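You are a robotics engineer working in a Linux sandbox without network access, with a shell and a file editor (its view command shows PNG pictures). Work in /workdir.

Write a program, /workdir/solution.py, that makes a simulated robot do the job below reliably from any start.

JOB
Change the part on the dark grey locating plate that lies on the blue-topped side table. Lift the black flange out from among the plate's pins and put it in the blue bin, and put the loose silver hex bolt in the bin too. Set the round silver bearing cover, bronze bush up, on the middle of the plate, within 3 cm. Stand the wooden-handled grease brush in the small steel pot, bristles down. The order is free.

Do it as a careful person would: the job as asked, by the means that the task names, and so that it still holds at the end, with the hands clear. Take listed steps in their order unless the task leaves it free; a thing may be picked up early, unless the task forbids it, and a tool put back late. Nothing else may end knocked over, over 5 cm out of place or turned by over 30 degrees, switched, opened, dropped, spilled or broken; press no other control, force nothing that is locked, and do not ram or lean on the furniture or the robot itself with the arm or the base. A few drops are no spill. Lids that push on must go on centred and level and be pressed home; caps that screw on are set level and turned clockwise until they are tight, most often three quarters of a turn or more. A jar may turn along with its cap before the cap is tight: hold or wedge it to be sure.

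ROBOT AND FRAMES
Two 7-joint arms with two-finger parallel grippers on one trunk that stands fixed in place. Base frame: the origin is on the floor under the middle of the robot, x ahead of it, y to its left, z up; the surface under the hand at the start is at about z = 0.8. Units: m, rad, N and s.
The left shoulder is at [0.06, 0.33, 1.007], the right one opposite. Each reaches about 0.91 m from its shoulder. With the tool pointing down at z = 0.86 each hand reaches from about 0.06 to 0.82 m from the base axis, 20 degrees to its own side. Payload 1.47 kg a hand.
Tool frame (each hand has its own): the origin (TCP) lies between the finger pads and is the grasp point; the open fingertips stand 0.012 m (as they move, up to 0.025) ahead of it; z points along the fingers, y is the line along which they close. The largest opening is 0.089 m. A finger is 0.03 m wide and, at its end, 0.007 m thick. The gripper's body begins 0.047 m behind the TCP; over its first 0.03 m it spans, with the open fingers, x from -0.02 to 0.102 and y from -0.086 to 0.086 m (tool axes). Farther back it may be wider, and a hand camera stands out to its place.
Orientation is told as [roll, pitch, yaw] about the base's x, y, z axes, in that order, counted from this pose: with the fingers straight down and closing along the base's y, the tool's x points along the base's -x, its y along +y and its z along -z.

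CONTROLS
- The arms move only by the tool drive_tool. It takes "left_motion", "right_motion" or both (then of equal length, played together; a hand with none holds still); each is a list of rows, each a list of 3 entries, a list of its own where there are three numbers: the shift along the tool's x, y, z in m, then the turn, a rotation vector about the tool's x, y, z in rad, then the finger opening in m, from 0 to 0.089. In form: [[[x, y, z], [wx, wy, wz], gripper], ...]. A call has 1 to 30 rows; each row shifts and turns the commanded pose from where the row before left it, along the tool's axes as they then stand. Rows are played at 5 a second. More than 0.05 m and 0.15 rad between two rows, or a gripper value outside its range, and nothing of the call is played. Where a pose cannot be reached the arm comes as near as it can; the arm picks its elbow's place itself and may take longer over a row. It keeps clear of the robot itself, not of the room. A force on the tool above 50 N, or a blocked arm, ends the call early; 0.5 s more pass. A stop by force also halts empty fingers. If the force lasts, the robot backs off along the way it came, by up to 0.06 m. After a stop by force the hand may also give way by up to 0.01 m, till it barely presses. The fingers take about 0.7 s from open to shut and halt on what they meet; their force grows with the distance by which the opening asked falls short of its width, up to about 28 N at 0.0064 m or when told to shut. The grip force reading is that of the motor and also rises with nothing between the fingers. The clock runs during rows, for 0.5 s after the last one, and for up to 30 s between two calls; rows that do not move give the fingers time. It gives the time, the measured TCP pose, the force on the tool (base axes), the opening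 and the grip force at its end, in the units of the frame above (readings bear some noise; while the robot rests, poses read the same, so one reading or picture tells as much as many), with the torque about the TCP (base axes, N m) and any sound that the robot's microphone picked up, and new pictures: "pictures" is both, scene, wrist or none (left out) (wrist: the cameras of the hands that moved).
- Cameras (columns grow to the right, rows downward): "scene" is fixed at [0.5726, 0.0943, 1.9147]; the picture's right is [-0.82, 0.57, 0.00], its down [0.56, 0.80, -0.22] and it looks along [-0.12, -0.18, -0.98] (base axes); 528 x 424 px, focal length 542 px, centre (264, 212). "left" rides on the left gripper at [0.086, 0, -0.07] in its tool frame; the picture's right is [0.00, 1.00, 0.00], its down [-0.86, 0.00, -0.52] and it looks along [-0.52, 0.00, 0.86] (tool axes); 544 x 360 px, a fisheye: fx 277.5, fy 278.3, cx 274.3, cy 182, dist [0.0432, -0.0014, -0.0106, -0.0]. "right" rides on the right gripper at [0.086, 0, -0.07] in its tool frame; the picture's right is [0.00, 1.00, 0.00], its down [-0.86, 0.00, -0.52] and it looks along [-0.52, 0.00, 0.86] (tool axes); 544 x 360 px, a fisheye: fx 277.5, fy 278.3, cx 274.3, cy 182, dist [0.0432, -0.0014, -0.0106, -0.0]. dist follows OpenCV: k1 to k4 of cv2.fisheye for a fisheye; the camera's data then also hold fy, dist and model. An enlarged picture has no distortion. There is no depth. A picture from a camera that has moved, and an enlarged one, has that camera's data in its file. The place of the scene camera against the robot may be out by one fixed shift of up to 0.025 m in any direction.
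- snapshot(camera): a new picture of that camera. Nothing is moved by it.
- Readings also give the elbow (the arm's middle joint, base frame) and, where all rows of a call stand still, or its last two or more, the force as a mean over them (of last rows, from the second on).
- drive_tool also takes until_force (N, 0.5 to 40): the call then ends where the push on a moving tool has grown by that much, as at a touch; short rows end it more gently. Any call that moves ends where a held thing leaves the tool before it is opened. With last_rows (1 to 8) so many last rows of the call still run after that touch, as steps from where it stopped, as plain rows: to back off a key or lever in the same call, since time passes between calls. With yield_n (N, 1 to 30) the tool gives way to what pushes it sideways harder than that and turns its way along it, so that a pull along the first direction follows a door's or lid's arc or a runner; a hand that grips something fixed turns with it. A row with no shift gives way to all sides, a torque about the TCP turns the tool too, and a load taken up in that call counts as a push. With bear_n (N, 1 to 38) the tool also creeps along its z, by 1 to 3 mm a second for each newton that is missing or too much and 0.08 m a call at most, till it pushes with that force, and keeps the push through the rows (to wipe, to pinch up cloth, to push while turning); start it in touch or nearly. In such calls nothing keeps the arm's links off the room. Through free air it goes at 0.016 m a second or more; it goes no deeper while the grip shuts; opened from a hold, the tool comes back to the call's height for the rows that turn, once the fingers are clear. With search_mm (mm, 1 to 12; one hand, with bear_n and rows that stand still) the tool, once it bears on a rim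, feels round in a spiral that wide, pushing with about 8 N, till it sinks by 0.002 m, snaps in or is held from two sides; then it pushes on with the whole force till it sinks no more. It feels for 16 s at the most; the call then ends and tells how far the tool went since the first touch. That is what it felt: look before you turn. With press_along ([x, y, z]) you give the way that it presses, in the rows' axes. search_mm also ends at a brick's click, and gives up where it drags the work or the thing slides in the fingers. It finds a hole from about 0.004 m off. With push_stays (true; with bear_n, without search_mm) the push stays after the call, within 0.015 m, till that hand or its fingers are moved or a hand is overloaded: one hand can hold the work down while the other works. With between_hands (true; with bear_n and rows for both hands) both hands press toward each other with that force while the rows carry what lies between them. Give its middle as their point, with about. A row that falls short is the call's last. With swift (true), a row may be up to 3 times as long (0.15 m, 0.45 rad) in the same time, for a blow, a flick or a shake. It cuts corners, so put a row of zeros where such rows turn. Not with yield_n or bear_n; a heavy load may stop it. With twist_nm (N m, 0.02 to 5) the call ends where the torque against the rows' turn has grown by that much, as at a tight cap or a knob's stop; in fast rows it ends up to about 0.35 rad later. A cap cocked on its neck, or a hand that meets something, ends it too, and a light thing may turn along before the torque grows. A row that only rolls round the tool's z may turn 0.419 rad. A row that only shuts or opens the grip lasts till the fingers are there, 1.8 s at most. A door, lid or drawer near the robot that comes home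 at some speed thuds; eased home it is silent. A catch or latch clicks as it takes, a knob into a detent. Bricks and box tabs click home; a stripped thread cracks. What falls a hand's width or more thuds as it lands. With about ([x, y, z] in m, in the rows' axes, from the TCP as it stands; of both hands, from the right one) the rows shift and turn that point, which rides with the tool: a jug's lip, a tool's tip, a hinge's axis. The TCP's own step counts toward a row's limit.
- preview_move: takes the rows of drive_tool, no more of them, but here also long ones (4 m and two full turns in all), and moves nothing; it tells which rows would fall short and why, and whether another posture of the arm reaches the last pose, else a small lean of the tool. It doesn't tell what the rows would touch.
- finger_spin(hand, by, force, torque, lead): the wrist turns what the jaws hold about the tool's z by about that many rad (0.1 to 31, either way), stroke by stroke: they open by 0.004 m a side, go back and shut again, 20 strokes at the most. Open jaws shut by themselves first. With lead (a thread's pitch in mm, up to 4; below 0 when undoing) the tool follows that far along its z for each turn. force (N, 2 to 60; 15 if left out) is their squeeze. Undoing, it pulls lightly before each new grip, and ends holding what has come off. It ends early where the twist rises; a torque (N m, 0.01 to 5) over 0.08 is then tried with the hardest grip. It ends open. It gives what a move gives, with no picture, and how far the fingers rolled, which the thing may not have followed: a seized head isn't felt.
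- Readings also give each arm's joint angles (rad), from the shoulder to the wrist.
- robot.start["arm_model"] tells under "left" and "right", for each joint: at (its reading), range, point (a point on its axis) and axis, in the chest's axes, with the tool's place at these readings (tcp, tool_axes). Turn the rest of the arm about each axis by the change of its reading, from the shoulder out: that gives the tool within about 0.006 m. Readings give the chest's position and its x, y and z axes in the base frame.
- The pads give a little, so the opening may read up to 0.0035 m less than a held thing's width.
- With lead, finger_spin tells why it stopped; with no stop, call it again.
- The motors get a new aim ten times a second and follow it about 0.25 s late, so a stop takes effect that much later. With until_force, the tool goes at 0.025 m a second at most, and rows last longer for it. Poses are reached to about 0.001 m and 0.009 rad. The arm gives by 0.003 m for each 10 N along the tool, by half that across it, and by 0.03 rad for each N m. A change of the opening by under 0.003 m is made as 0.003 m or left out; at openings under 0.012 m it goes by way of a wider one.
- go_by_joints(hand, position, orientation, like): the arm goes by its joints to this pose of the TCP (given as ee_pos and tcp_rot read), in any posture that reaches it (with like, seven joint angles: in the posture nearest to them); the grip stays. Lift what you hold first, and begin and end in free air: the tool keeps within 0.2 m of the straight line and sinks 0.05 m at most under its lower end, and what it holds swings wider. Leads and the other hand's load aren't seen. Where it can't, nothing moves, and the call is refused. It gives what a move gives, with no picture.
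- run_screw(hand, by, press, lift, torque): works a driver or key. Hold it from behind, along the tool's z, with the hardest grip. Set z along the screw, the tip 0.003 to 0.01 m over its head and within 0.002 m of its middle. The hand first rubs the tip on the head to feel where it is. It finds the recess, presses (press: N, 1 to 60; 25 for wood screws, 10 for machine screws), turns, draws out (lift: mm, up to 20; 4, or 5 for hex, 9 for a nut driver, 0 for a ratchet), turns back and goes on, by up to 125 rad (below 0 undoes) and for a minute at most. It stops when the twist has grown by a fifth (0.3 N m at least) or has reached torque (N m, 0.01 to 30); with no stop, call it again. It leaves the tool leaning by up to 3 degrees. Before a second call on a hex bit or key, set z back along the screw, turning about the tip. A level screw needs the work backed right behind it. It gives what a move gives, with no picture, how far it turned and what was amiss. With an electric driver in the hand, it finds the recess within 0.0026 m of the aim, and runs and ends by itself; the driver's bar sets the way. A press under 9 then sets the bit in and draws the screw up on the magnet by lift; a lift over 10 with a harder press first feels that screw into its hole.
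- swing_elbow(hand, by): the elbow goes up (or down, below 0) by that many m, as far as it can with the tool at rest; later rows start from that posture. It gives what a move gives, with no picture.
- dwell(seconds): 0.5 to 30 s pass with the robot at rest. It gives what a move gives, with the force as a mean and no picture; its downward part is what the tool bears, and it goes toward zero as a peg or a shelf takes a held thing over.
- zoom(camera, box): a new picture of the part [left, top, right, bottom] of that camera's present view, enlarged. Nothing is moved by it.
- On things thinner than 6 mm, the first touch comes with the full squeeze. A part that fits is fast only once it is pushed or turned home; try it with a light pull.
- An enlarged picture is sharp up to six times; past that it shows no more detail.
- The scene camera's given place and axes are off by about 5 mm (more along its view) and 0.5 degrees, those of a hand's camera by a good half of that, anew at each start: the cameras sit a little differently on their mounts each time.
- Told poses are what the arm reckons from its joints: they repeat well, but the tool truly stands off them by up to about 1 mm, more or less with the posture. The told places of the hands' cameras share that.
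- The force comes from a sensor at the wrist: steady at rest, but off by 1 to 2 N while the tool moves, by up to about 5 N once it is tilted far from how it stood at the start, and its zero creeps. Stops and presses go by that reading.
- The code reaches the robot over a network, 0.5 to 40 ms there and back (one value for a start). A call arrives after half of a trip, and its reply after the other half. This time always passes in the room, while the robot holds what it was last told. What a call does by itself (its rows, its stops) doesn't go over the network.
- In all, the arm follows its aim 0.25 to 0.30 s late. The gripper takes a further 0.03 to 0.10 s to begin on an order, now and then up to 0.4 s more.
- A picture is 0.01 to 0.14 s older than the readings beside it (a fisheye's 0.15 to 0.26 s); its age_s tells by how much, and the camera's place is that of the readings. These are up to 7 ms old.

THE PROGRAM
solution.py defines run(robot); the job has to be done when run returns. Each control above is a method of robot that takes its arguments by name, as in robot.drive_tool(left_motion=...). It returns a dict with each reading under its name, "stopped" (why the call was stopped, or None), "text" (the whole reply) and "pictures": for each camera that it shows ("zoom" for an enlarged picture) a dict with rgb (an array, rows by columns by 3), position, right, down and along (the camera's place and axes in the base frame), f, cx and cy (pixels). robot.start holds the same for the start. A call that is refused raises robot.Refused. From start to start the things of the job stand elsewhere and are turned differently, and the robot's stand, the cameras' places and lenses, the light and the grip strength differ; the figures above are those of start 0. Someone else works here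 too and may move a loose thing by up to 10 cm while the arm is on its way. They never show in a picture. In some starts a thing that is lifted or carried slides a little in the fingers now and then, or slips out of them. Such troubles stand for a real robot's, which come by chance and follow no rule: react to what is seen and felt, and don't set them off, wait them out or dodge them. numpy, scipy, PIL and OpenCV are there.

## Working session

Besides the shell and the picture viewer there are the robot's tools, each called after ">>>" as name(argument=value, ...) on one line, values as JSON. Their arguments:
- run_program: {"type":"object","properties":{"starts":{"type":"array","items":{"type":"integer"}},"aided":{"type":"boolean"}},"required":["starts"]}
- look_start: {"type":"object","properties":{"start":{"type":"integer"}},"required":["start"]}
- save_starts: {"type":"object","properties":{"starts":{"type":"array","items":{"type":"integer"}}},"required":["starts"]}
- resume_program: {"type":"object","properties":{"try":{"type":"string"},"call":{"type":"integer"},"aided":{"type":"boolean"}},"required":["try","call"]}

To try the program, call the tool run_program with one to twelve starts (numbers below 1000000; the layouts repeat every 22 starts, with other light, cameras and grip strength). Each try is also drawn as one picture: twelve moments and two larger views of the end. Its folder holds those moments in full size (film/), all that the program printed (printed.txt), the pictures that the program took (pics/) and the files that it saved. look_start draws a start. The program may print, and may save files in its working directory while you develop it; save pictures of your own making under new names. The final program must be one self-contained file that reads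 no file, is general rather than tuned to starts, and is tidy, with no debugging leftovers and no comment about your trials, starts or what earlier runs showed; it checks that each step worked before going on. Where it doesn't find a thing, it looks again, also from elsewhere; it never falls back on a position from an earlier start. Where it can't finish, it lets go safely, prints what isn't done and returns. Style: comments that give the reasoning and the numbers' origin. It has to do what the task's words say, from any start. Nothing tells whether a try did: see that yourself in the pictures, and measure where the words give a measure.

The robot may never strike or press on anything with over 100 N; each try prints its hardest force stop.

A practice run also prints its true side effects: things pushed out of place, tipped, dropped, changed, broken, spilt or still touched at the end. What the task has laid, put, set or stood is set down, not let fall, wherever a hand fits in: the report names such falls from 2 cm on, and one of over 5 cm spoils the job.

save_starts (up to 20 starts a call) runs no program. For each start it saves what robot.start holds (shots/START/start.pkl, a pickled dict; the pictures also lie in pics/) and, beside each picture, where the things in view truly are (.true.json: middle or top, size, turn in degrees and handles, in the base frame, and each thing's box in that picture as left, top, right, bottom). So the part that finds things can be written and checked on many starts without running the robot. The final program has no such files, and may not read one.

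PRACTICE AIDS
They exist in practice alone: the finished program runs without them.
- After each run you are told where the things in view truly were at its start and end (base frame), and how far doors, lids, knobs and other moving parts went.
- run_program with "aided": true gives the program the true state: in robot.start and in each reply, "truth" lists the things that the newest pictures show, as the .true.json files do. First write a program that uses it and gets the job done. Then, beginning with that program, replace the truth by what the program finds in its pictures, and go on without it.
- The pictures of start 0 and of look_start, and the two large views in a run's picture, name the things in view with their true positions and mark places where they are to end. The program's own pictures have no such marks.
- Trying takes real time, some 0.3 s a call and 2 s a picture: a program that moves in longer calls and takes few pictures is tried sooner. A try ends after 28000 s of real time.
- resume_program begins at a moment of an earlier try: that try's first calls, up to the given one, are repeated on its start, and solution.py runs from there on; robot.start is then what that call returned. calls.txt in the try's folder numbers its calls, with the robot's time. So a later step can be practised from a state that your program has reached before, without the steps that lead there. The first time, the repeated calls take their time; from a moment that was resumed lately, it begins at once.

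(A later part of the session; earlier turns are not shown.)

View /workdir/view/g.png

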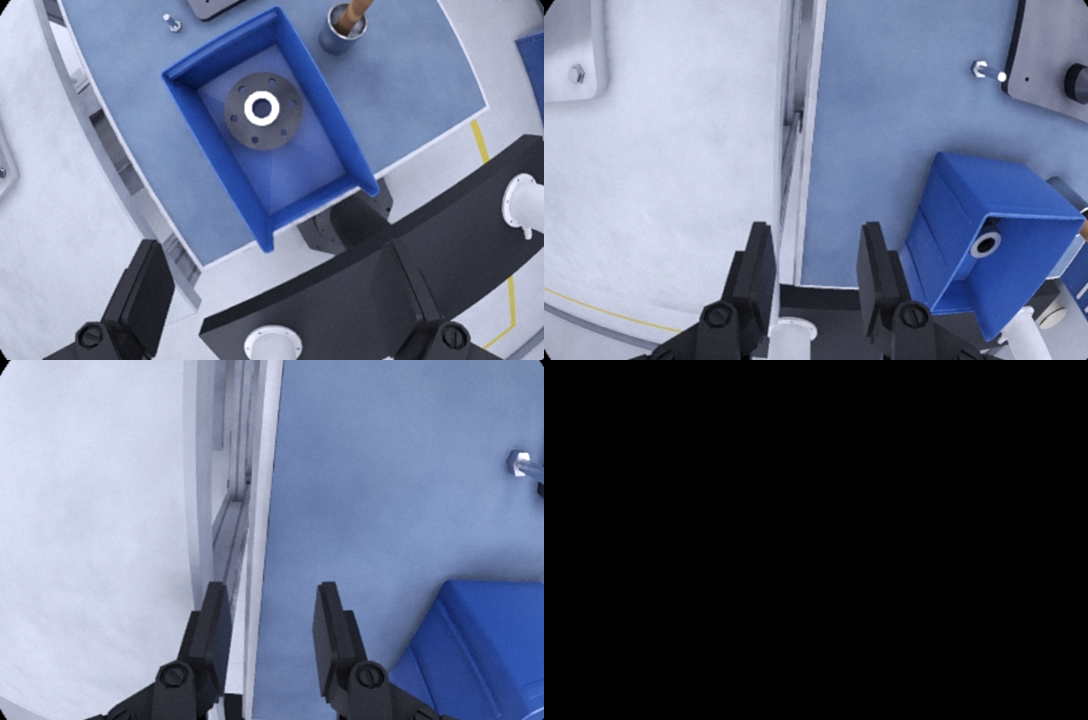

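```bash
cd /workdir && cat src/c_plan.py src/d_arms.py
```

```text
# ---------------------------------------------------------------------------
# Planning: which grips and set-downs are in reach, and how much room each leaves.
# ---------------------------------------------------------------------------

HANDS = ('right', 'left')
# From the arm model: the wrist joint lies 0.247 behind the TCP and 0.076 beside the tool's
# axis; upper arm and forearm together span 0.649, of which a bent elbow may use 0.635.
WRIST_BACK, WRIST_ASIDE, ARM_SPAN = 0.247, 0.076, 0.635
WRIST_RADIUS = 0.06                 # takes in that joint's housing and the forearm's end
NEAREST_WRIST = 0.23                # closer to the shoulder's column the arm folds onto itself
NEAREST_OTHER = 0.18                # closer to the other shoulder's column the arms meet
MOST_SPIN = 2.5                     # the last joint ends at 3.05; the rest is for the elbow's swing
MOST_TILT = 1.4                     # nearer to level than this, the forearm comes down among the things
CRUISE_Z = TABLE_Z + BIN_TOP + 0.02         # hand and load cross the table above this
MARGINS = (0.002, 0.004, 0.006, 0.008, 0.01, 0.014, 0.02)
HEADINGS = np.radians(np.arange(-180, 180, 10))
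LAST_STRETCH = 0.06                 # this far before the grip the fingertips are still clear of any thing they take
BOUNCE = 0.14                       # a thing that slips out may bounce about as far as it falls

# A family of grips in which the thing sits alike in the hand. width is the thing's width
# between the pads, enter the opening to come in with and leave the one to let go with.
# A slanting grip takes a toppled thing; it comes in along the fingers, past the overhanging disc.
Grip = namedtuple('Grip', 'poses liking width enter leave slanting', defaults=[False])
Option = namedtuple('Option', 'score room hand pose')


def only(pose):
    """The family of this one pose."""
    return pose._replace(p=pose.p[None], heading=np.array([pose.heading]))


class HeightMap:
    """The top of everything on the table. The hand comes and goes straight up and down,
    so a pose that lies above this map can also be reached without touching anything."""

    CELL, CORNER, SIZE = 0.002, np.array([-0.1, -0.7]), (650, 700)

    def __init__(self, things):
        places = np.moveaxis(np.indices(self.SIZE) + 0.5, 0, -1) * self.CELL + self.CORNER
        ground = ground_at(things, places).astype(np.float32)
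        tops = np.zeros(self.SIZE, np.float32)
        for name, frame in things.items():
            x, y, z = frame.apply(np.vstack(solid_parts(name, 0.0013))).T
            np.maximum.at(tops.ravel(), self._cells(x, y), z.astype(np.float32))
        self.grown = []
        for margin in MARGINS:
            n = round(margin / self.CELL)
            disc = (np.hypot(*np.mgrid[-n:n + 1, -n:n + 1]) <= n + 0.01).astype(np.uint8)
            # Things are meant to touch the ground, so it gets no margin upward.
            self.grown.append(np.maximum(cv2.dilate(ground, disc) - 0.002,
                                         cv2.dilate(tops, disc) + margin).ravel())

    def _cells(self, x, y):
        i = np.clip(((x - self.CORNER[0]) / self.CELL).astype(int), 0, self.SIZE[0] - 1)
        j = np.clip(((y - self.CORNER[1]) / self.CELL).astype(int), 0, self.SIZE[1] - 1)
        return i * self.SIZE[1] + j

    def room(self, points, poses):
        """The largest margin that these tool points keep in each pose; 0 where they would touch."""
        places, headings, tilt, roll = poses
        points = Pose(np.zeros(3), 0.0, tilt, roll).frame.apply(points)
        points = points[points[:, 2] + places[:, 2].min() < self.grown[-1].max()]
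        points = points[np.argsort(points[:, 2])]
        underside = np.unique(np.round(points[:, :2] / 0.003), axis=0, return_index=True)[1]
        x, y, z = points[underside].T
        room = np.zeros(len(places))
        for batch in np.array_split(np.arange(len(places)), len(places) // 300 + 1):
            c, s, p = np.cos(headings[batch, None]), np.sin(headings[batch, None]), places[batch]
            cells, heights = self._cells(p[:, :1] + c * x - s * y, p[:, 1:2] + s * x + c * y), p[:, 2:] + z
            for margin, grown in zip(MARGINS, self.grown):
                free = (heights > grown[cells]).all(1)
                batch, cells, heights = batch[free], cells[free], heights[free]
                room[batch] = margin
        return room

    def room_at(self, points, pose):
        return self.room(points, only(pose))[0]


def strain(shoulder, heights, poses):
    """About 0 for an easy pose, 1 at the edge of what the arm can do, infinite beyond."""
    places, headings, tilt, roll = poses
    along = headed(Pose(np.zeros(3), 0.0, tilt, roll).frame.axis, headings)
    back = places - WRIST_BACK * along - shoulder
    out = level(bearing(back))
    wrist = back - WRIST_ASIDE * unit(out - (out * along).sum(-1, keepdims=True) * along)
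    span = np.linalg.norm(wrist + (CRUISE_Z - TABLE_Z) * UP, axis=-1)           # longest on the way in
    worst = np.maximum.reduce([1 + (np.arccos(-along[:, 2].clip(-1)) - MOST_TILT) / 0.2,
                               (np.abs(wrap(headings - bearing(back))) / MOST_SPIN) ** 3,
                               1 + (span - ARM_SPAN) / 0.04,
                               1 + (NEAREST_WRIST - np.hypot(back[:, 0], back[:, 1])) / 0.08,
                               1 + (NEAREST_OTHER - np.hypot(back[:, 0], back[:, 1] + 2 * shoulder[1])) / 0.08,
                               1 + (np.abs(back[:, 1] + shoulder[1]) - WORK_REACH) / 0.04])
    clear = heights.room(ball(WRIST_RADIUS), Pose(wrist + shoulder, headings, 0.0)) > 0
    return np.where(clear & (worst <= 1), worst, np.inf)


def rank(shoulders, heights, points, poses, liking):
    """The usable poses as options, best first. Scores count in metres of room."""
    def among(which):
        return poses._replace(p=poses.p[which], heading=poses.heading[which])

    strains = {hand: strain(shoulder, heights, poses) for hand, shoulder in shoulders.items()}
    usable = np.flatnonzero(np.isfinite(np.min(list(strains.values()), axis=0)))
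    if not len(usable):
        return []
    room, liking = heights.room(points, among(usable)), np.broadcast_to(liking, len(poses.p))
    # The square root makes the first millimetres of room count most.
    options = [Option(np.sqrt(r * MARGINS[-1]) + liking[i] - 0.003 * s[i], r, hand, among(i))
               for hand, s in strains.items() for i, r in zip(usable, room) if r > 0 and np.isfinite(s[i])]
    return sorted(options, key=lambda option: -option.score)


def lowest_fingertip(width, tilt):
    """How far under the TCP the lower corner of a 0.03 wide finger lies."""
    return finger_reach(width) * np.cos(tilt) + 0.015 * abs(np.sin(tilt))


def low_grip(spot, ground, heading, tilt, liking, width, enter, leave):
    """A grip on something that lies, with the fingertips 1.5 mm over the ground."""
    # Tilted fingers reach down with one corner only, so that corner goes toward the spot.
    corner = finger_reach(width) * np.sin(tilt) - 0.015 * np.cos(tilt) * np.clip(tilt / 0.7, -1, 1)
    place = spot - corner * level(heading)
    place[2] = ground + 0.0015 + lowest_fingertip(width, tilt)
    return Grip(only(Pose(place, heading, tilt)), liking, width, enter, leave)


def righting_grips(name, thing, ground):
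    """Grips across a toppled thing's hub or boss, 4 mm clear of its disc, with the camera on either side."""
    radius, disc = PROFILE[name][3]
    for off_axis, side in product(np.radians([20, 40, 60, 70, 80]), (1, -1)):
        tilt, heading = side * (lean_of(thing) - off_axis), bearing(-side * thing.axis)
        pose = Pose(thing.apply([0, 0, disc + 0.004 + lowest_fingertip(2 * radius, off_axis)]), heading, tilt)
        too_low = max(0, ground + 0.003 + lowest_fingertip(2 * radius, tilt) - pose.p[2])
        if abs(tilt) < MOST_TILT:
            place = pose.p - too_low / np.cos(tilt) * pose.frame.axis
            # The nearer the fingers are to the thing's axis, the nearer to upright they can set it down.
            yield Grip(only(Pose(place, heading, tilt)), -0.004 * off_axis, 2 * radius, 0.076, 0.066, True)


def rim_grips(name, thing):
    """Grips on the raised edge of a toppled thing's disc, with the fingertips 4 mm clear of its hub or boss."""
    hub, disc = PROFILE[name][3]
    for tilt, side in product(np.radians([-30, -15, 0, 15, 30, 40]), (1, -1)):
        heading, roll = bearing(thing.axis) + side * np.pi / 2, side * (lean_of(thing) - np.pi / 2)
        pose = Pose(thing.apply([0, 0, disc / 2]), heading, tilt, roll)
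        place = pose.frame.apply([0, 0, -hub - 0.004 - finger_reach(disc)])
        # The more the hand tilts, the more the weight twists the pads. Opened wide, they can leave straight up.
        yield Grip(only(pose._replace(p=place)), -0.006 * abs(tilt), disc, 0.044, 0.066, True)


def grips(name, thing, things):
    """The ways to take hold of a thing."""
    ground, along = float(ground_at(things, middle(name, thing))), bearing(thing.axis)
    in_bin = ground == TABLE_Z + BIN_FLOOR
    raised = 0.04 * np.hypot(*thing.axis[:2])           # a leaning disc is this much higher under an open finger
    if toppled(name, thing):
        yield from righting_grips(name, thing, ground)
        yield from rim_grips(name, thing)
    elif name == 'flange':
        # The firmest grip takes the whole hub, with the fingertips 3 mm over the disc.
        for tilt in np.radians([10, 20, 27, 34, 42, 50]):
            hub = thing.apply([0, 0, 0.015 + raised + lowest_fingertip(0.048, tilt)])
            places = hub - 0.005 * np.sin(tilt) * level(HEADINGS)
            yield Grip(Pose(places, HEADINGS, tilt), 0.004 - 0.004 * tilt, 0.048, 0.072, 0.062)
        # For the bin the pads take only the hub's upper 25 mm. That, and the TCP standing 6 mm past the
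        # hub's axis, keeps palm and camera off the walls; the knuckles can spare 3.5 mm a side to open.
        places = thing.apply([0, 0, max(0.054, 0.042 + raised)]) + 0.006 * level(HEADINGS)
        for tilt in np.radians([8, 14, 20, 27]):
            yield Grip(Pose(places, HEADINGS, tilt), -0.004 * tilt, 0.048, 0.058 if in_bin else 0.072, 0.055)
    elif name in ('cover', 'pot'):
        # The cover by its boss, with the fingertips 3 mm over the disc; the bush slides, so it is left alone.
        # The pot, which is just as wide, by its upper 30 mm.
        for tilt in np.radians([10, 20, 28, 35, 42]):
            place = thing.apply([0, 0, (0.05 if name == 'pot' else 0.011) + raised + lowest_fingertip(0.052, tilt)])
            yield Grip(Pose(np.tile(place, (len(HEADINGS), 1)), HEADINGS, tilt), -0.004 * tilt, 0.052, 0.076, 0.066)
    elif name == 'brush':
        # Leaning toward the bristles shares the quarter turn that stands the brush up between grip
        # and set-down. 0.11 from the bristles' end, the fingers stay over the 0.08 high pot.
        for station, tilt in product((0.11, 0.125), np.radians([20, 30, 40, 50])):
            liking = -0.2 * (station - 0.11) - 0.005 * abs(tilt - 0.7)
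            yield low_grip(thing.apply([0, 0, station]), ground, along + np.pi, tilt, liking, 0.02, 0.042, 0.06)
        # Out of a tight place any grip on the handle will do, to lay it down elsewhere.
        for station, side, tilt in product((0.062, 0.09, 0.145), (0, np.pi), np.radians([-20, 0, 40])):
            yield low_grip(thing.apply([0, 0, station]), ground, along + side, tilt, -0.01, 0.02, 0.042, 0.06)
    else:
        shank = thing.apply([0, 0, 0.029])
        for side, tilt in product((0, np.pi), np.radians([-30, -20, -10, -5, 0, 15, 30, 45])):
            # Across the shank. Askew, the fingers open wider and swing the bolt into line as they close.
            for skew in np.radians([-45, -30, -15, 0, 15, 30, 45]):
                for enter in (0.038, 0.024):
                    yield low_grip(shank, ground, along + side + skew, tilt,
                                   0.3 * (enter - 0.038) - 0.008 * abs(tilt) - 0.012 * abs(skew),
                                   0.01, round(enter + 0.03 * abs(skew), 3), 0.021)
            # End to end, for a bolt that lies close along a wall; its flat ends square it up from 12 degrees off.
            # Upright pads are wide enough to take it 6 mm off their middle.
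            for skew, aside in product(np.radians([-12, 0, 12]), (-0.006, 0, 0.006) if abs(tilt) < 0.2 else (0,)):
                yield low_grip(thing.apply([0, aside, 0.024]), ground, along + side + skew + np.pi / 2, tilt,
                               -0.006 - 0.006 * abs(tilt) - 0.012 * abs(skew) - 0.2 * abs(aside), 0.048, 0.068, 0.058)


def coming_in(grip):
    """The points that the open hand passes through on its way to a grip, other than those straight above."""
    hand = np.vstack(hand_parts(grip.enter, 0.004))
    return np.vstack([hand - [0, 0, back] for back in spaced(0, LAST_STRETCH * grip.slanting, 0.02)])


def endwise(in_hand):
    """Whether the pads close along the thing's axis rather than across it."""
    return abs(in_hand.axis[1]) > 0.9


def as_gripped(name, grip, tool, thing):
    """The thing in the tool's frame once the fingers have closed: they centre it and swing it into line."""
    in_hand = tool.inverse() @ thing
    line = in_hand.axis * ([0, 1, 0] if endwise(in_hand) else [1, 0, 1])
    swing = Rotation.align_vectors(line, in_hand.axis)[0].as_matrix()
    centre = in_hand.apply([0, 0, grip.width / 2]) if endwise(in_hand) else middle(name, in_hand)
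    return Frame(centre * [1, 0, 1] - swing @ centre, swing) @ in_hand


def free_spots(name, things, table):
    """Places on the table to put a thing down between two grips, and the liking for each."""
    grid = np.mgrid[0.3:0.75:0.015, -0.35:0.35:0.015].reshape(2, -1).T
    radius, gap, depth = LEVER.get(name, radius_of(name)), gap_to(things, grid), depth_within(table, grid)
    flat = ground_at(things, grid[:, None] + (radius + 0.02) * level(HEADINGS)[:, :2]).max(1) == TABLE_Z
    # Open fingers need up to 0.1 around them, and a thing that falls may bounce as far toward the table's edge.
    liking = 0.2 * np.minimum(gap - 0.1, 0) + 0.1 * np.minimum(depth - 0.12, 0)
    liking -= 0.02 * np.hypot(grid[:, 0] - 0.45, grid[:, 1])        # both arms reach well round (0.45, 0)
    best = [i for i in np.argsort(-liking) if flat[i] and depth[i] > radius + 0.02][:25]
    return np.c_[grid[best], np.full(len(best), TABLE_Z)], liking[best]


def bends(name, track, things, table):
    """Sideways shifts for the places along a load's track, best first. A load should pass over open table,
    where a slip does no harm; over another thing it could topple, or topple that."""
    phase, aside = np.linspace(0, np.pi, len(track)), np.cross(UP, track[-1] - track[0])
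    shifts = np.array([np.outer(bow * np.sin(phase) + wave * np.sin(2 * phase), aside)
                       for bow, wave in product(np.linspace(-0.6, 0.6, 13), np.linspace(-0.3, 0.3, 7))])
    tracks = track + shifts
    places, lengths = (tracks[:, 1:] + tracks[:, :-1]) / 2, np.linalg.norm(np.diff(tracks, axis=1), axis=2)
    harm = ramp(gap_to(things, places) - radius_of(name), 0.03, -0.01) + ramp(depth_within(table, places), BOUNCE, 0)
    # A stretch in harm's way is worth a detour five times as long.
    return shifts[np.argsort(((1 + 5 * harm) * lengths).sum(1))]


def goal_spots(name, things, pot_home):
    """Where a thing may end, and the liking for each spot."""
    if name == 'pot':
        offsets = block((-0.02, -0.02, 0), (0.02, 0.02, 0), 0.01)
        return pot_home.p + offsets, -0.2 * np.linalg.norm(offsets, axis=1)
    if name == 'cover':
        return things['plate'].apply([[0, 0, PLATE_TOP]]), np.zeros(1)
    if name == 'brush':
        return things['pot'].apply([[0, 0, POT_FLOOR]]), np.zeros(1)
    # The flange goes toward one end, best the back, which leaves the bolt a place on the floor at the other.
    along = [-0.038, -0.03, 0.022, 0.03, 0.038] if name == 'flange' else np.linspace(-0.084, 0.084, 25)
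    x, y = [g.ravel() for g in np.meshgrid(along, np.linspace(-1, 1, 5) * (0.006 if name == 'flange' else 0.016))]
    liking = 0.04 * x if name == 'flange' else -0.01 * x
    return things['bin'].apply(np.c_[x, y, np.full(len(x), BIN_FLOOR)]), liking - 0.1 * np.abs(y)


def set_downs(shoulders, heights, name, in_hand, grip, spots, liking):
    """Options for setting the held thing down on one of the spots. liking has a row for each spot."""
    final = (spots[:, 2] > TABLE_Z).any()
    into_pot = final and name == 'brush'
    if not len(spots) or (final and name == 'cover' and endwise(in_hand)):      # only the flange may end on its side
        return []
    tilt, roll, upright = grip.poses.tilt, 0.0, np.arctan2(in_hand.axis[0], -in_hand.axis[2])
    if name in LYING:                       # unless it goes into the pot, it is laid down as it lay
        tilt = upright if into_pot else tilt
    elif endwise(in_hand):                  # held by its rim, it is laid on its side
        roll = np.sign(in_hand.axis[1]) * (ON_SIDE[name] - np.pi / 2)
    elif grip.slanting:
        # Beyond these tilts the camera or the wrist would meet the table. Let go, the thing rocks the rest of the way.
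        tilt = np.clip(upright, -0.85, 1.0)
    else:
        # After a slide it is turned back upright, but by 0.2 at most: beyond that it
        # hangs loosely, would only swing back, and rights itself as it lands.
        tilt = np.clip(upright, tilt - 0.2, tilt + 0.2)
    load = in_hand.apply(np.vstack(solid_parts(name, 0.003)))
    tilted = Pose(np.zeros(3), 0.0, tilt, roll).frame
    foot = tilted.apply(middle(name, in_hand))
    foot[2] = tilted.apply(load)[:, 2].min()
    poses = Pose((spots[:, None] - headed(foot, HEADINGS)).reshape(-1, 3), np.tile(HEADINGS, len(spots)), tilt, roll)
    points = np.vstack(hand_parts(grip.leave, 0.004) + ([] if into_pot else [load]))
    if not final and name != 'bolt':        # handle, hub or boss toward the robot suits the next grip
        liking = liking - 0.008 * headed(tilted.R @ in_hand.axis, HEADINGS)[:, 0]
    return rank(shoulders, heights, points, poses, np.broadcast_to(liking, (len(spots), len(HEADINGS))).ravel())
# ---------------------------------------------------------------------------
# Moving the arms.
# ---------------------------------------------------------------------------

# Parked arms point this far to their side, where they hide nothing of the table. Beside the table the hand
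# keeps within this radius of the shoulder: the gearbox on the bench there begins at 0.6, and the camera adds 0.11.
PARK_BEARING, PARK_RADIUS, PARK_Z = 1.15, 0.43, 1.12


class Setback(Exception):
    """A step did not work out; the job looks around again and makes a new plan."""


class Arms:
    """Turns poses into drive_tool rows and keeps the newest readings."""

    def __init__(self, robot):
        self.robot, self.readings = robot, robot.start
        chest = Frame(np.array(robot.start['chest position']), np.array(robot.start['chest axes']).T)
        self.shoulders = {hand: chest.apply(robot.start['arm_model'][hand]['point'][1]) for hand in HANDS}
        self.opening = {hand: OPEN for hand in HANDS}

    def frame(self, hand):
        axes = turn('xyz', self.readings[hand + '_tcp_rot']) @ np.diag([-1.0, 1.0, -1.0])
        return Frame(np.array(self.readings[hand + '_ee_pos']), axes)

    def pose(self, hand):
        return Pose.of(self.frame(hand))

    def width(self, hand):
        return self.readings[hand + '_width']

    def parts(self, hand):
        """Hand and arm as convex point sets."""
        tool, elbow = self.frame(hand), np.array(self.readings[hand + '_elbow'])
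        wrist, joint = tool.apply([0, 0, -WRIST_BACK]), ball(0.09)
        return ([tool.apply(part) for part in hand_parts(round(self.width(hand), 3), 0.01)]
                + [np.vstack([elbow + joint, end + joint]) for end in (wrist, self.shoulders[hand])])

    def parking(self, hand):
        heading = np.copysign(PARK_BEARING, self.shoulders[hand][1])
        return Pose(self.shoulders[hand] + PARK_RADIUS * level(heading), heading, 0.0).at_height(PARK_Z)

    def is_parked(self, hand):
        return apart(self.pose(hand).p, self.parking(hand).p) < 0.03

    def park(self, hand):
        """Swing aside from a pose that is clear of everything."""
        parking = self.parking(hand)
        for _ in range(3):
            if self.is_parked(hand):
                return
            self.follow(hand, self.arc(hand, self.pose(hand), parking))
            # With the upper arm upright, joints 1 and 3 can wind up against each other. Going by
            # joints unwinds them; it swings wide, so it is done only once the hand is there.
            if self.is_parked(hand):
                self.readings = self.robot.go_by_joints(
                    hand=hand, position=parking.p.tolist(), orientation=[0, 0, float(wrap(parking.heading + np.pi))],
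                    like=[-PARK_BEARING, 0, 0, np.pi / 2, 0, np.pi / 2, 0])

    def arc(self, hand, start, end):
        """Poses that swing the hand round the shoulder, which stays in reach and
        never takes the last joint through the gap in its range."""
        shoulder = self.shoulders[hand]

        def wrist(pose):
            return pose.p - WRIST_BACK * pose.frame.axis

        def polar(pose):
            to_wrist = bearing(wrist(pose) - shoulder)
            return [apart(pose.p, shoulder), apart(wrist(pose), shoulder), bearing(pose.p - shoulder),
                    pose.p[2], to_wrist + wrap(pose.heading - to_wrist), pose.tilt, pose.roll]

        poses = []
        for radius, wrist_radius, angle, z, *attitude in np.linspace(polar(start), polar(end), 10)[1:-1]:
            pose = Pose(shoulder + radius * level(angle), *attitude).at_height(z)
            limit = PARK_RADIUS + 1.5 * max(0, 0.1 - angle * np.sign(shoulder[1]))
            excess = max(0, radius - limit, apart(wrist(pose), shoulder) - np.clip(wrist_radius, PARK_RADIUS, limit))
            poses.append(pose._replace(p=pose.p - excess * level(angle)))
        return poses + [end]

    def _rows(self, hand, frames):
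        steps = [a.inverse() @ b for a, b in zip(frames, frames[1:])]
        return [[step.p.tolist(), Rotation.from_matrix(step.R).as_rotvec().tolist(), self.opening[hand]]
                for step in steps]

    def can_follow(self, hand, poses):
        rows = self._rows(hand, [self.frame(hand)] + [pose.frame for pose in poses])
        reply = self.robot.preview_move(**{hand + '_motion': rows})
        return 'would fall short' not in reply['text']

    def follow(self, hand, poses, stride=0.04, **guard):
        """Go through the poses, stride per row at most. Gives the reason if the robot stopped early."""
        frames = [self.frame(hand)] + [pose.frame for pose in poses]
        # A row may turn 0.15 rad; turning slows along with the stride.
        costs = [max(np.linalg.norm(shift) / stride, np.linalg.norm(spin) / min(0.14, 4 * stride), 1e-6)
                 for shift, spin, _ in self._rows(hand, frames)]
        stations = np.r_[0, np.cumsum(costs)]
        # Short rows at both ends start and stop a load gently.
        count = int(np.ceil(stations[-1])) + (2 if stations[-1] > 0.5 else 0)
        speeds = np.minimum(np.minimum(np.arange(1, count + 1), np.arange(count, 0, -1)), 3)
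        times = np.minimum(np.r_[0, np.cumsum(speeds)] / speeds.sum() * stations[-1], stations[-1])
        places = np.stack([np.interp(times, stations, c) for c in np.array([f.p for f in frames]).T], -1)
        axes = Slerp(stations, Rotation.from_matrix([f.R for f in frames]))(times).as_matrix()
        # The last row stands still, so that the next picture shows the hand at rest.
        frames = [Frame(*pair) for pair in zip(places, axes)] + frames[-1:]
        for first in range(0, len(frames) - 1, 30):
            leg = frames[first:first + 31]
            self.readings = self.robot.drive_tool(**{hand + '_motion': self._rows(hand, leg)}, **guard)
            if self.readings['stopped']:
                return self.readings['stopped']
            # Taking up the flange's 12 N bends the arm by 4 mm; more than twice that is a miss.
            shift, spin, _ = self._rows(hand, [self.frame(hand), leg[-1]])[0]
            if np.linalg.norm(shift) > 0.009 or np.linalg.norm(spin) > 0.08:
                return 'the pose was not reached'
        return None

    def go(self, hand, poses, **how):
        stopped = self.follow(hand, poses, **how)
        if stopped:
            raise Setback(stopped)

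    def set_fingers(self, hand, opening):
        self.opening[hand] = opening
        self.readings = self.robot.drive_tool(**{hand + '_motion': [[[0, 0, 0], [0, 0, 0], opening]] * 3})
```

```bash
cd /workdir && cat src/e_world.py
```

```text
# ---------------------------------------------------------------------------
# Keeping track of where the things are.
# ---------------------------------------------------------------------------

THINGS = ('plate', 'bin', 'flange', 'cover', 'pot', 'brush', 'bolt')       # the large ones, which hide others, first
# Blur and grain cost a right match about a quarter of its fit. Stray edges give a wrong one less than
# CHANCE; one that overlaps the right one shares some of its edges and may pass FOUND, but not SURE.
CHANCE, FOUND, SURE = 0.3, 0.45, 0.6
IN_VIEW = 0.3                       # the least share of a thing's marks to judge it by

Load = namedtuple('Load', 'name hand grip in_hand')


def line_of_sight(view, name, frame):
    """From the top of a thing, over its middle, to the camera."""
    top = frame.apply(np.vstack(solid_parts(name, 0.01)))[:, 2].max()
    return view.camera.p - [*middle(name, frame)[:2], top]


def in_plain_view(view, name, match):
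    return match.seen > 0.5 and unit(line_of_sight(view, name, match.frame))[2] > STEEP


def brush_in(pot, view):
    """The brush, if it stands in this pot: its wood then covers a third of the mouth or more."""
    mouth = pot.apply(revolve([(0, 0.08), (0.0228, 0.08)], 0.002))
    wood = view.read(view.soften(0.001, mouth[0]), mouth, UP, WARM) * view.shows(mouth)
    return Frame(pot.p + POT_FLOOR * UP, np.eye(3)) if wood.mean() > 0.12 else None


class World:
    """What is known of the things on the table and in the hand, and the cameras that tell it."""

    def __init__(self, robot, arms):
        self.robot, self.arms = robot, arms
        self.things, self.doubt, self.last_seen = {}, {}, {}
        self.load = self.table = self.standing_brush = None
        pictures = robot.start['pictures']
        self.colours = {camera: table_colour(picture) for camera, picture in pictures.items()}
        self.errors = {'scene': STILL}
        for hand in HANDS:
            view = View(pictures[hand], self.colours[hand])
            self.errors[hand] = camera_error(view, finger_outline(arms.frame(hand)), STILL, view.camera.axis)

    def others(self, name):
        """All that stands or lies about, but for this thing."""
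        things = dict(self.things, brush=self.standing_brush) if self.standing_brush else self.things
        return {other: frame for other, frame in things.items() if other != name}

    def overview(self):
        """The scene in four enlarged quarters, which give about 1.3 mm a pixel: enough for the bolt."""
        v, u = [size // 2 for size in self.robot.start['pictures']['scene']['rgb'].shape[:2]]
        tiles = [[self.robot.zoom(camera='scene', box=[left, top, left + u, top + v])['pictures']['zoom']
                  for left in (0, u)] for top in (0, v)]
        return dict(tiles[0][0], rgb=np.vstack([np.hstack([tile['rgb'] for tile in row]) for row in tiles]))

    def view(self, camera):
        """A new picture, with what the robot and its load hide marked. A hand's camera first measures its load."""
        if camera == 'scene':
            picture, parts = self.overview(), [part for hand in HANDS for part in self.arms.parts(hand)]
        else:
            picture = self.robot.snapshot(camera=camera)['pictures'][camera]
            parts = [part for part in self.arms.parts(camera)
                     if ((part - picture['position']) @ picture['along']).min() > 0.015]    # those ahead of the lens
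        view = View(picture, self.colours[camera], parts, self.errors[camera])
        if self.load:
            if camera == self.load.hand:
                self.measure_load(view)
            held = self.arms.frame(self.load.hand) @ self.load.in_hand
            view.cover([held.apply(part) for part in solid_parts(self.load.name, 0.01)])
        return view

    def believable(self, name, match):
        """A good match, and on the table: the yellow line on the floor has the brush's
        colour and width, and the pale edging round the blue top has the bolt's."""
        if match.fit < FOUND or match.seen < IN_VIEW:
            return False
        overhang = 0.0 if name == 'bolt' else 0.03
        return name not in PROFILE or depth_within(self.table, middle(name, match.frame)) > -overhang

    def note(self, name, match, view):
        """Take a match for the thing's place, unless it only repeats a better one."""
        sight = line_of_sight(view, name, match.frame)
        # 1 mm from the arm and a quarter of a degree from the camera, stretched by a slanting view.
        doubt = (0.001 + 0.004 * np.linalg.norm(sight)) / max(unit(sight)[2], 0.1) / np.sqrt(match.seen)
        if (name not in self.things or doubt < 1.2 * self.doubt[name]
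                or shifted_by(name, self.things[name], match.frame) > 1.5 * doubt + self.doubt[name]):
            self.things[name], self.doubt[name] = match.frame, doubt

    def follow(self, view, name, thorough):
        """Find a thing where it was or as far off as someone may have moved it.
        Gives True if it was found, False if its place is empty and None if its place is hidden."""
        others = self.others(name)
        match = refine_resting(view, name, self.things[name], others)
        if match.seen < IN_VIEW:
            return None
        plain = in_plain_view(view, name, match)
        if thorough or (plain and match.fit < SURE):
            leans = [0, lean_of(match.frame)] if toppled(name, match.frame) else [0]
            rival = search(view, name, middle(name, self.things[name]), 0.14, others, leans)
            # Where its head mirrors the bin, the bolt fits better the wrong way round. The head's colour
            # makes 0.15 of the fit, so once it has been seen from close by a rival must win by more.
            lead = 0.2 if name == 'bolt' and self.doubt[name] < 0.003 else 0.04
            if self.believable(name, rival) and in_plain_view(view, name, rival) and rival.fit > match.fit + lead:
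                match = rival
        if self.believable(name, match):
            self.note(name, match, view)
            return True
        # For the same reason a poor fit, even in plain view, does not tell that the bolt is gone.
        # Nor does it for a toppled thing, whose lower edges are lost in its shadow.
        faint = name == 'bolt' or toppled(name, match.frame)
        return False if match.fit < CHANCE or (plain and not faint) else None

    def look(self, hand, target=None):
        """Bring all that this hand's camera sees up to date. The target must not be gone."""
        view = self.view(hand)
        found = {name: self.follow(view, name, name == target) for name in list(self.things)}
        if not found.get(target, True):
            from_above = self.follow(self.view('scene'), target, True)
            if not from_above and False in (found[target], from_above):
                raise Setback(f'the {target} is not where it was')

    def measure_load(self, view):
        """Between flat pads a thing can slide two ways and turn about the line along which they close."""
        name, hand, _, in_hand = self.load
        if name == 'bolt':                  # its marks hold only from above, and the bin leaves it room to spare
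            return
        tool = self.arms.frame(hand)
        x, y, z = tool.R.T

        def fitted(frame, off):
            return refine(view, name, frame, [off * x, off * z, 0.001 * y], [12 * off * y], self.things)

        held = tool @ in_hand
        match = fitted(held, 0.002)
        for drop in (0, 0.012):
            slid = fitted(fitted(Frame(held.p - drop * UP, held.R), 0.008).frame, 0.002)
            if slid.fit > match.fit + 0.02:
                match = slid
        if match.fit > FOUND and match.seen > 0.5:
            self.load = self.load._replace(in_hand=tool.inverse() @ match.frame)

    def survey(self):
        """Find everything anew in the scene camera. Gives that view."""
        view = self.view('scene')
        self.table = table_outline(view)
        self.last_seen, self.things, self.standing_brush = self.things, {}, None
        self.find_missing(view, WORK_MIDDLE, WORK_REACH)
        return view

    def find_missing(self, view, centre, reach):
        for name in self.missing():
            match = search(view, name, centre, reach, self.others(name))
            if name in self.last_seen:
                brush = name == 'pot' and brush_in(self.last_seen[name], view)
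                others = dict(self.things, brush=brush) if brush else self.others(name)
                stayed = refine_resting(view, name, self.last_seen[name], others)
                if self.believable(name, stayed) and stayed.fit > match.fit - 0.05:
                    match, self.things[name] = stayed, self.last_seen[name]
            if self.believable(name, match):
                self.note(name, match, view)
                if name not in PROFILE:     # the table goes on under plate and bin
                    foot = rectangle(PLATE_HALF if name == 'plate' else BIN_FOOT, 0, 0)[0]
                    self.table = np.vstack([self.table, match.frame.apply(foot)[:, :2]])
        if 'brush' in self.missing() and 'pot' in self.things:
            self.standing_brush = brush_in(self.things['pot'], view)
        # A flange or cover that is not found upright may have toppled, all the way or part of it. That
        # comes last, because the brush's ferrule and bristles look like the cover's boss and bush from aside.
        for name in filter(ON_SIDE.get, self.missing()):
            match = search(view, name, centre, reach, self.others(name), ON_SIDE[name] * np.array([1, 0.5, 0.3]))
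            if self.believable(name, match) and in_plain_view(view, name, match):
                self.note(name, match, view)

    def missing(self):
        return [name for name in THINGS if name not in self.others(None)]

    def correct_scene_camera(self, overview, hand):
        """The scene camera's place may be out by 25 mm; what a hand's camera sees tells by how much."""
        view, close = self.view(hand), {}
        for name, frame in self.things.items():
            match = search(view, name, middle(name, frame), 0.05, close)
            if match.fit > FOUND and match.seen > 0.5:
                close[name] = match.frame
        if len(close) < 2:
            return False
        shift = np.median([middle(name, self.things[name]) - middle(name, close[name]) for name in close], axis=0)
        self.errors['scene'] = camera_error(overview, edges_of(close, overview.camera.p), Frame(shift, np.eye(3)), UP)
        return True
```

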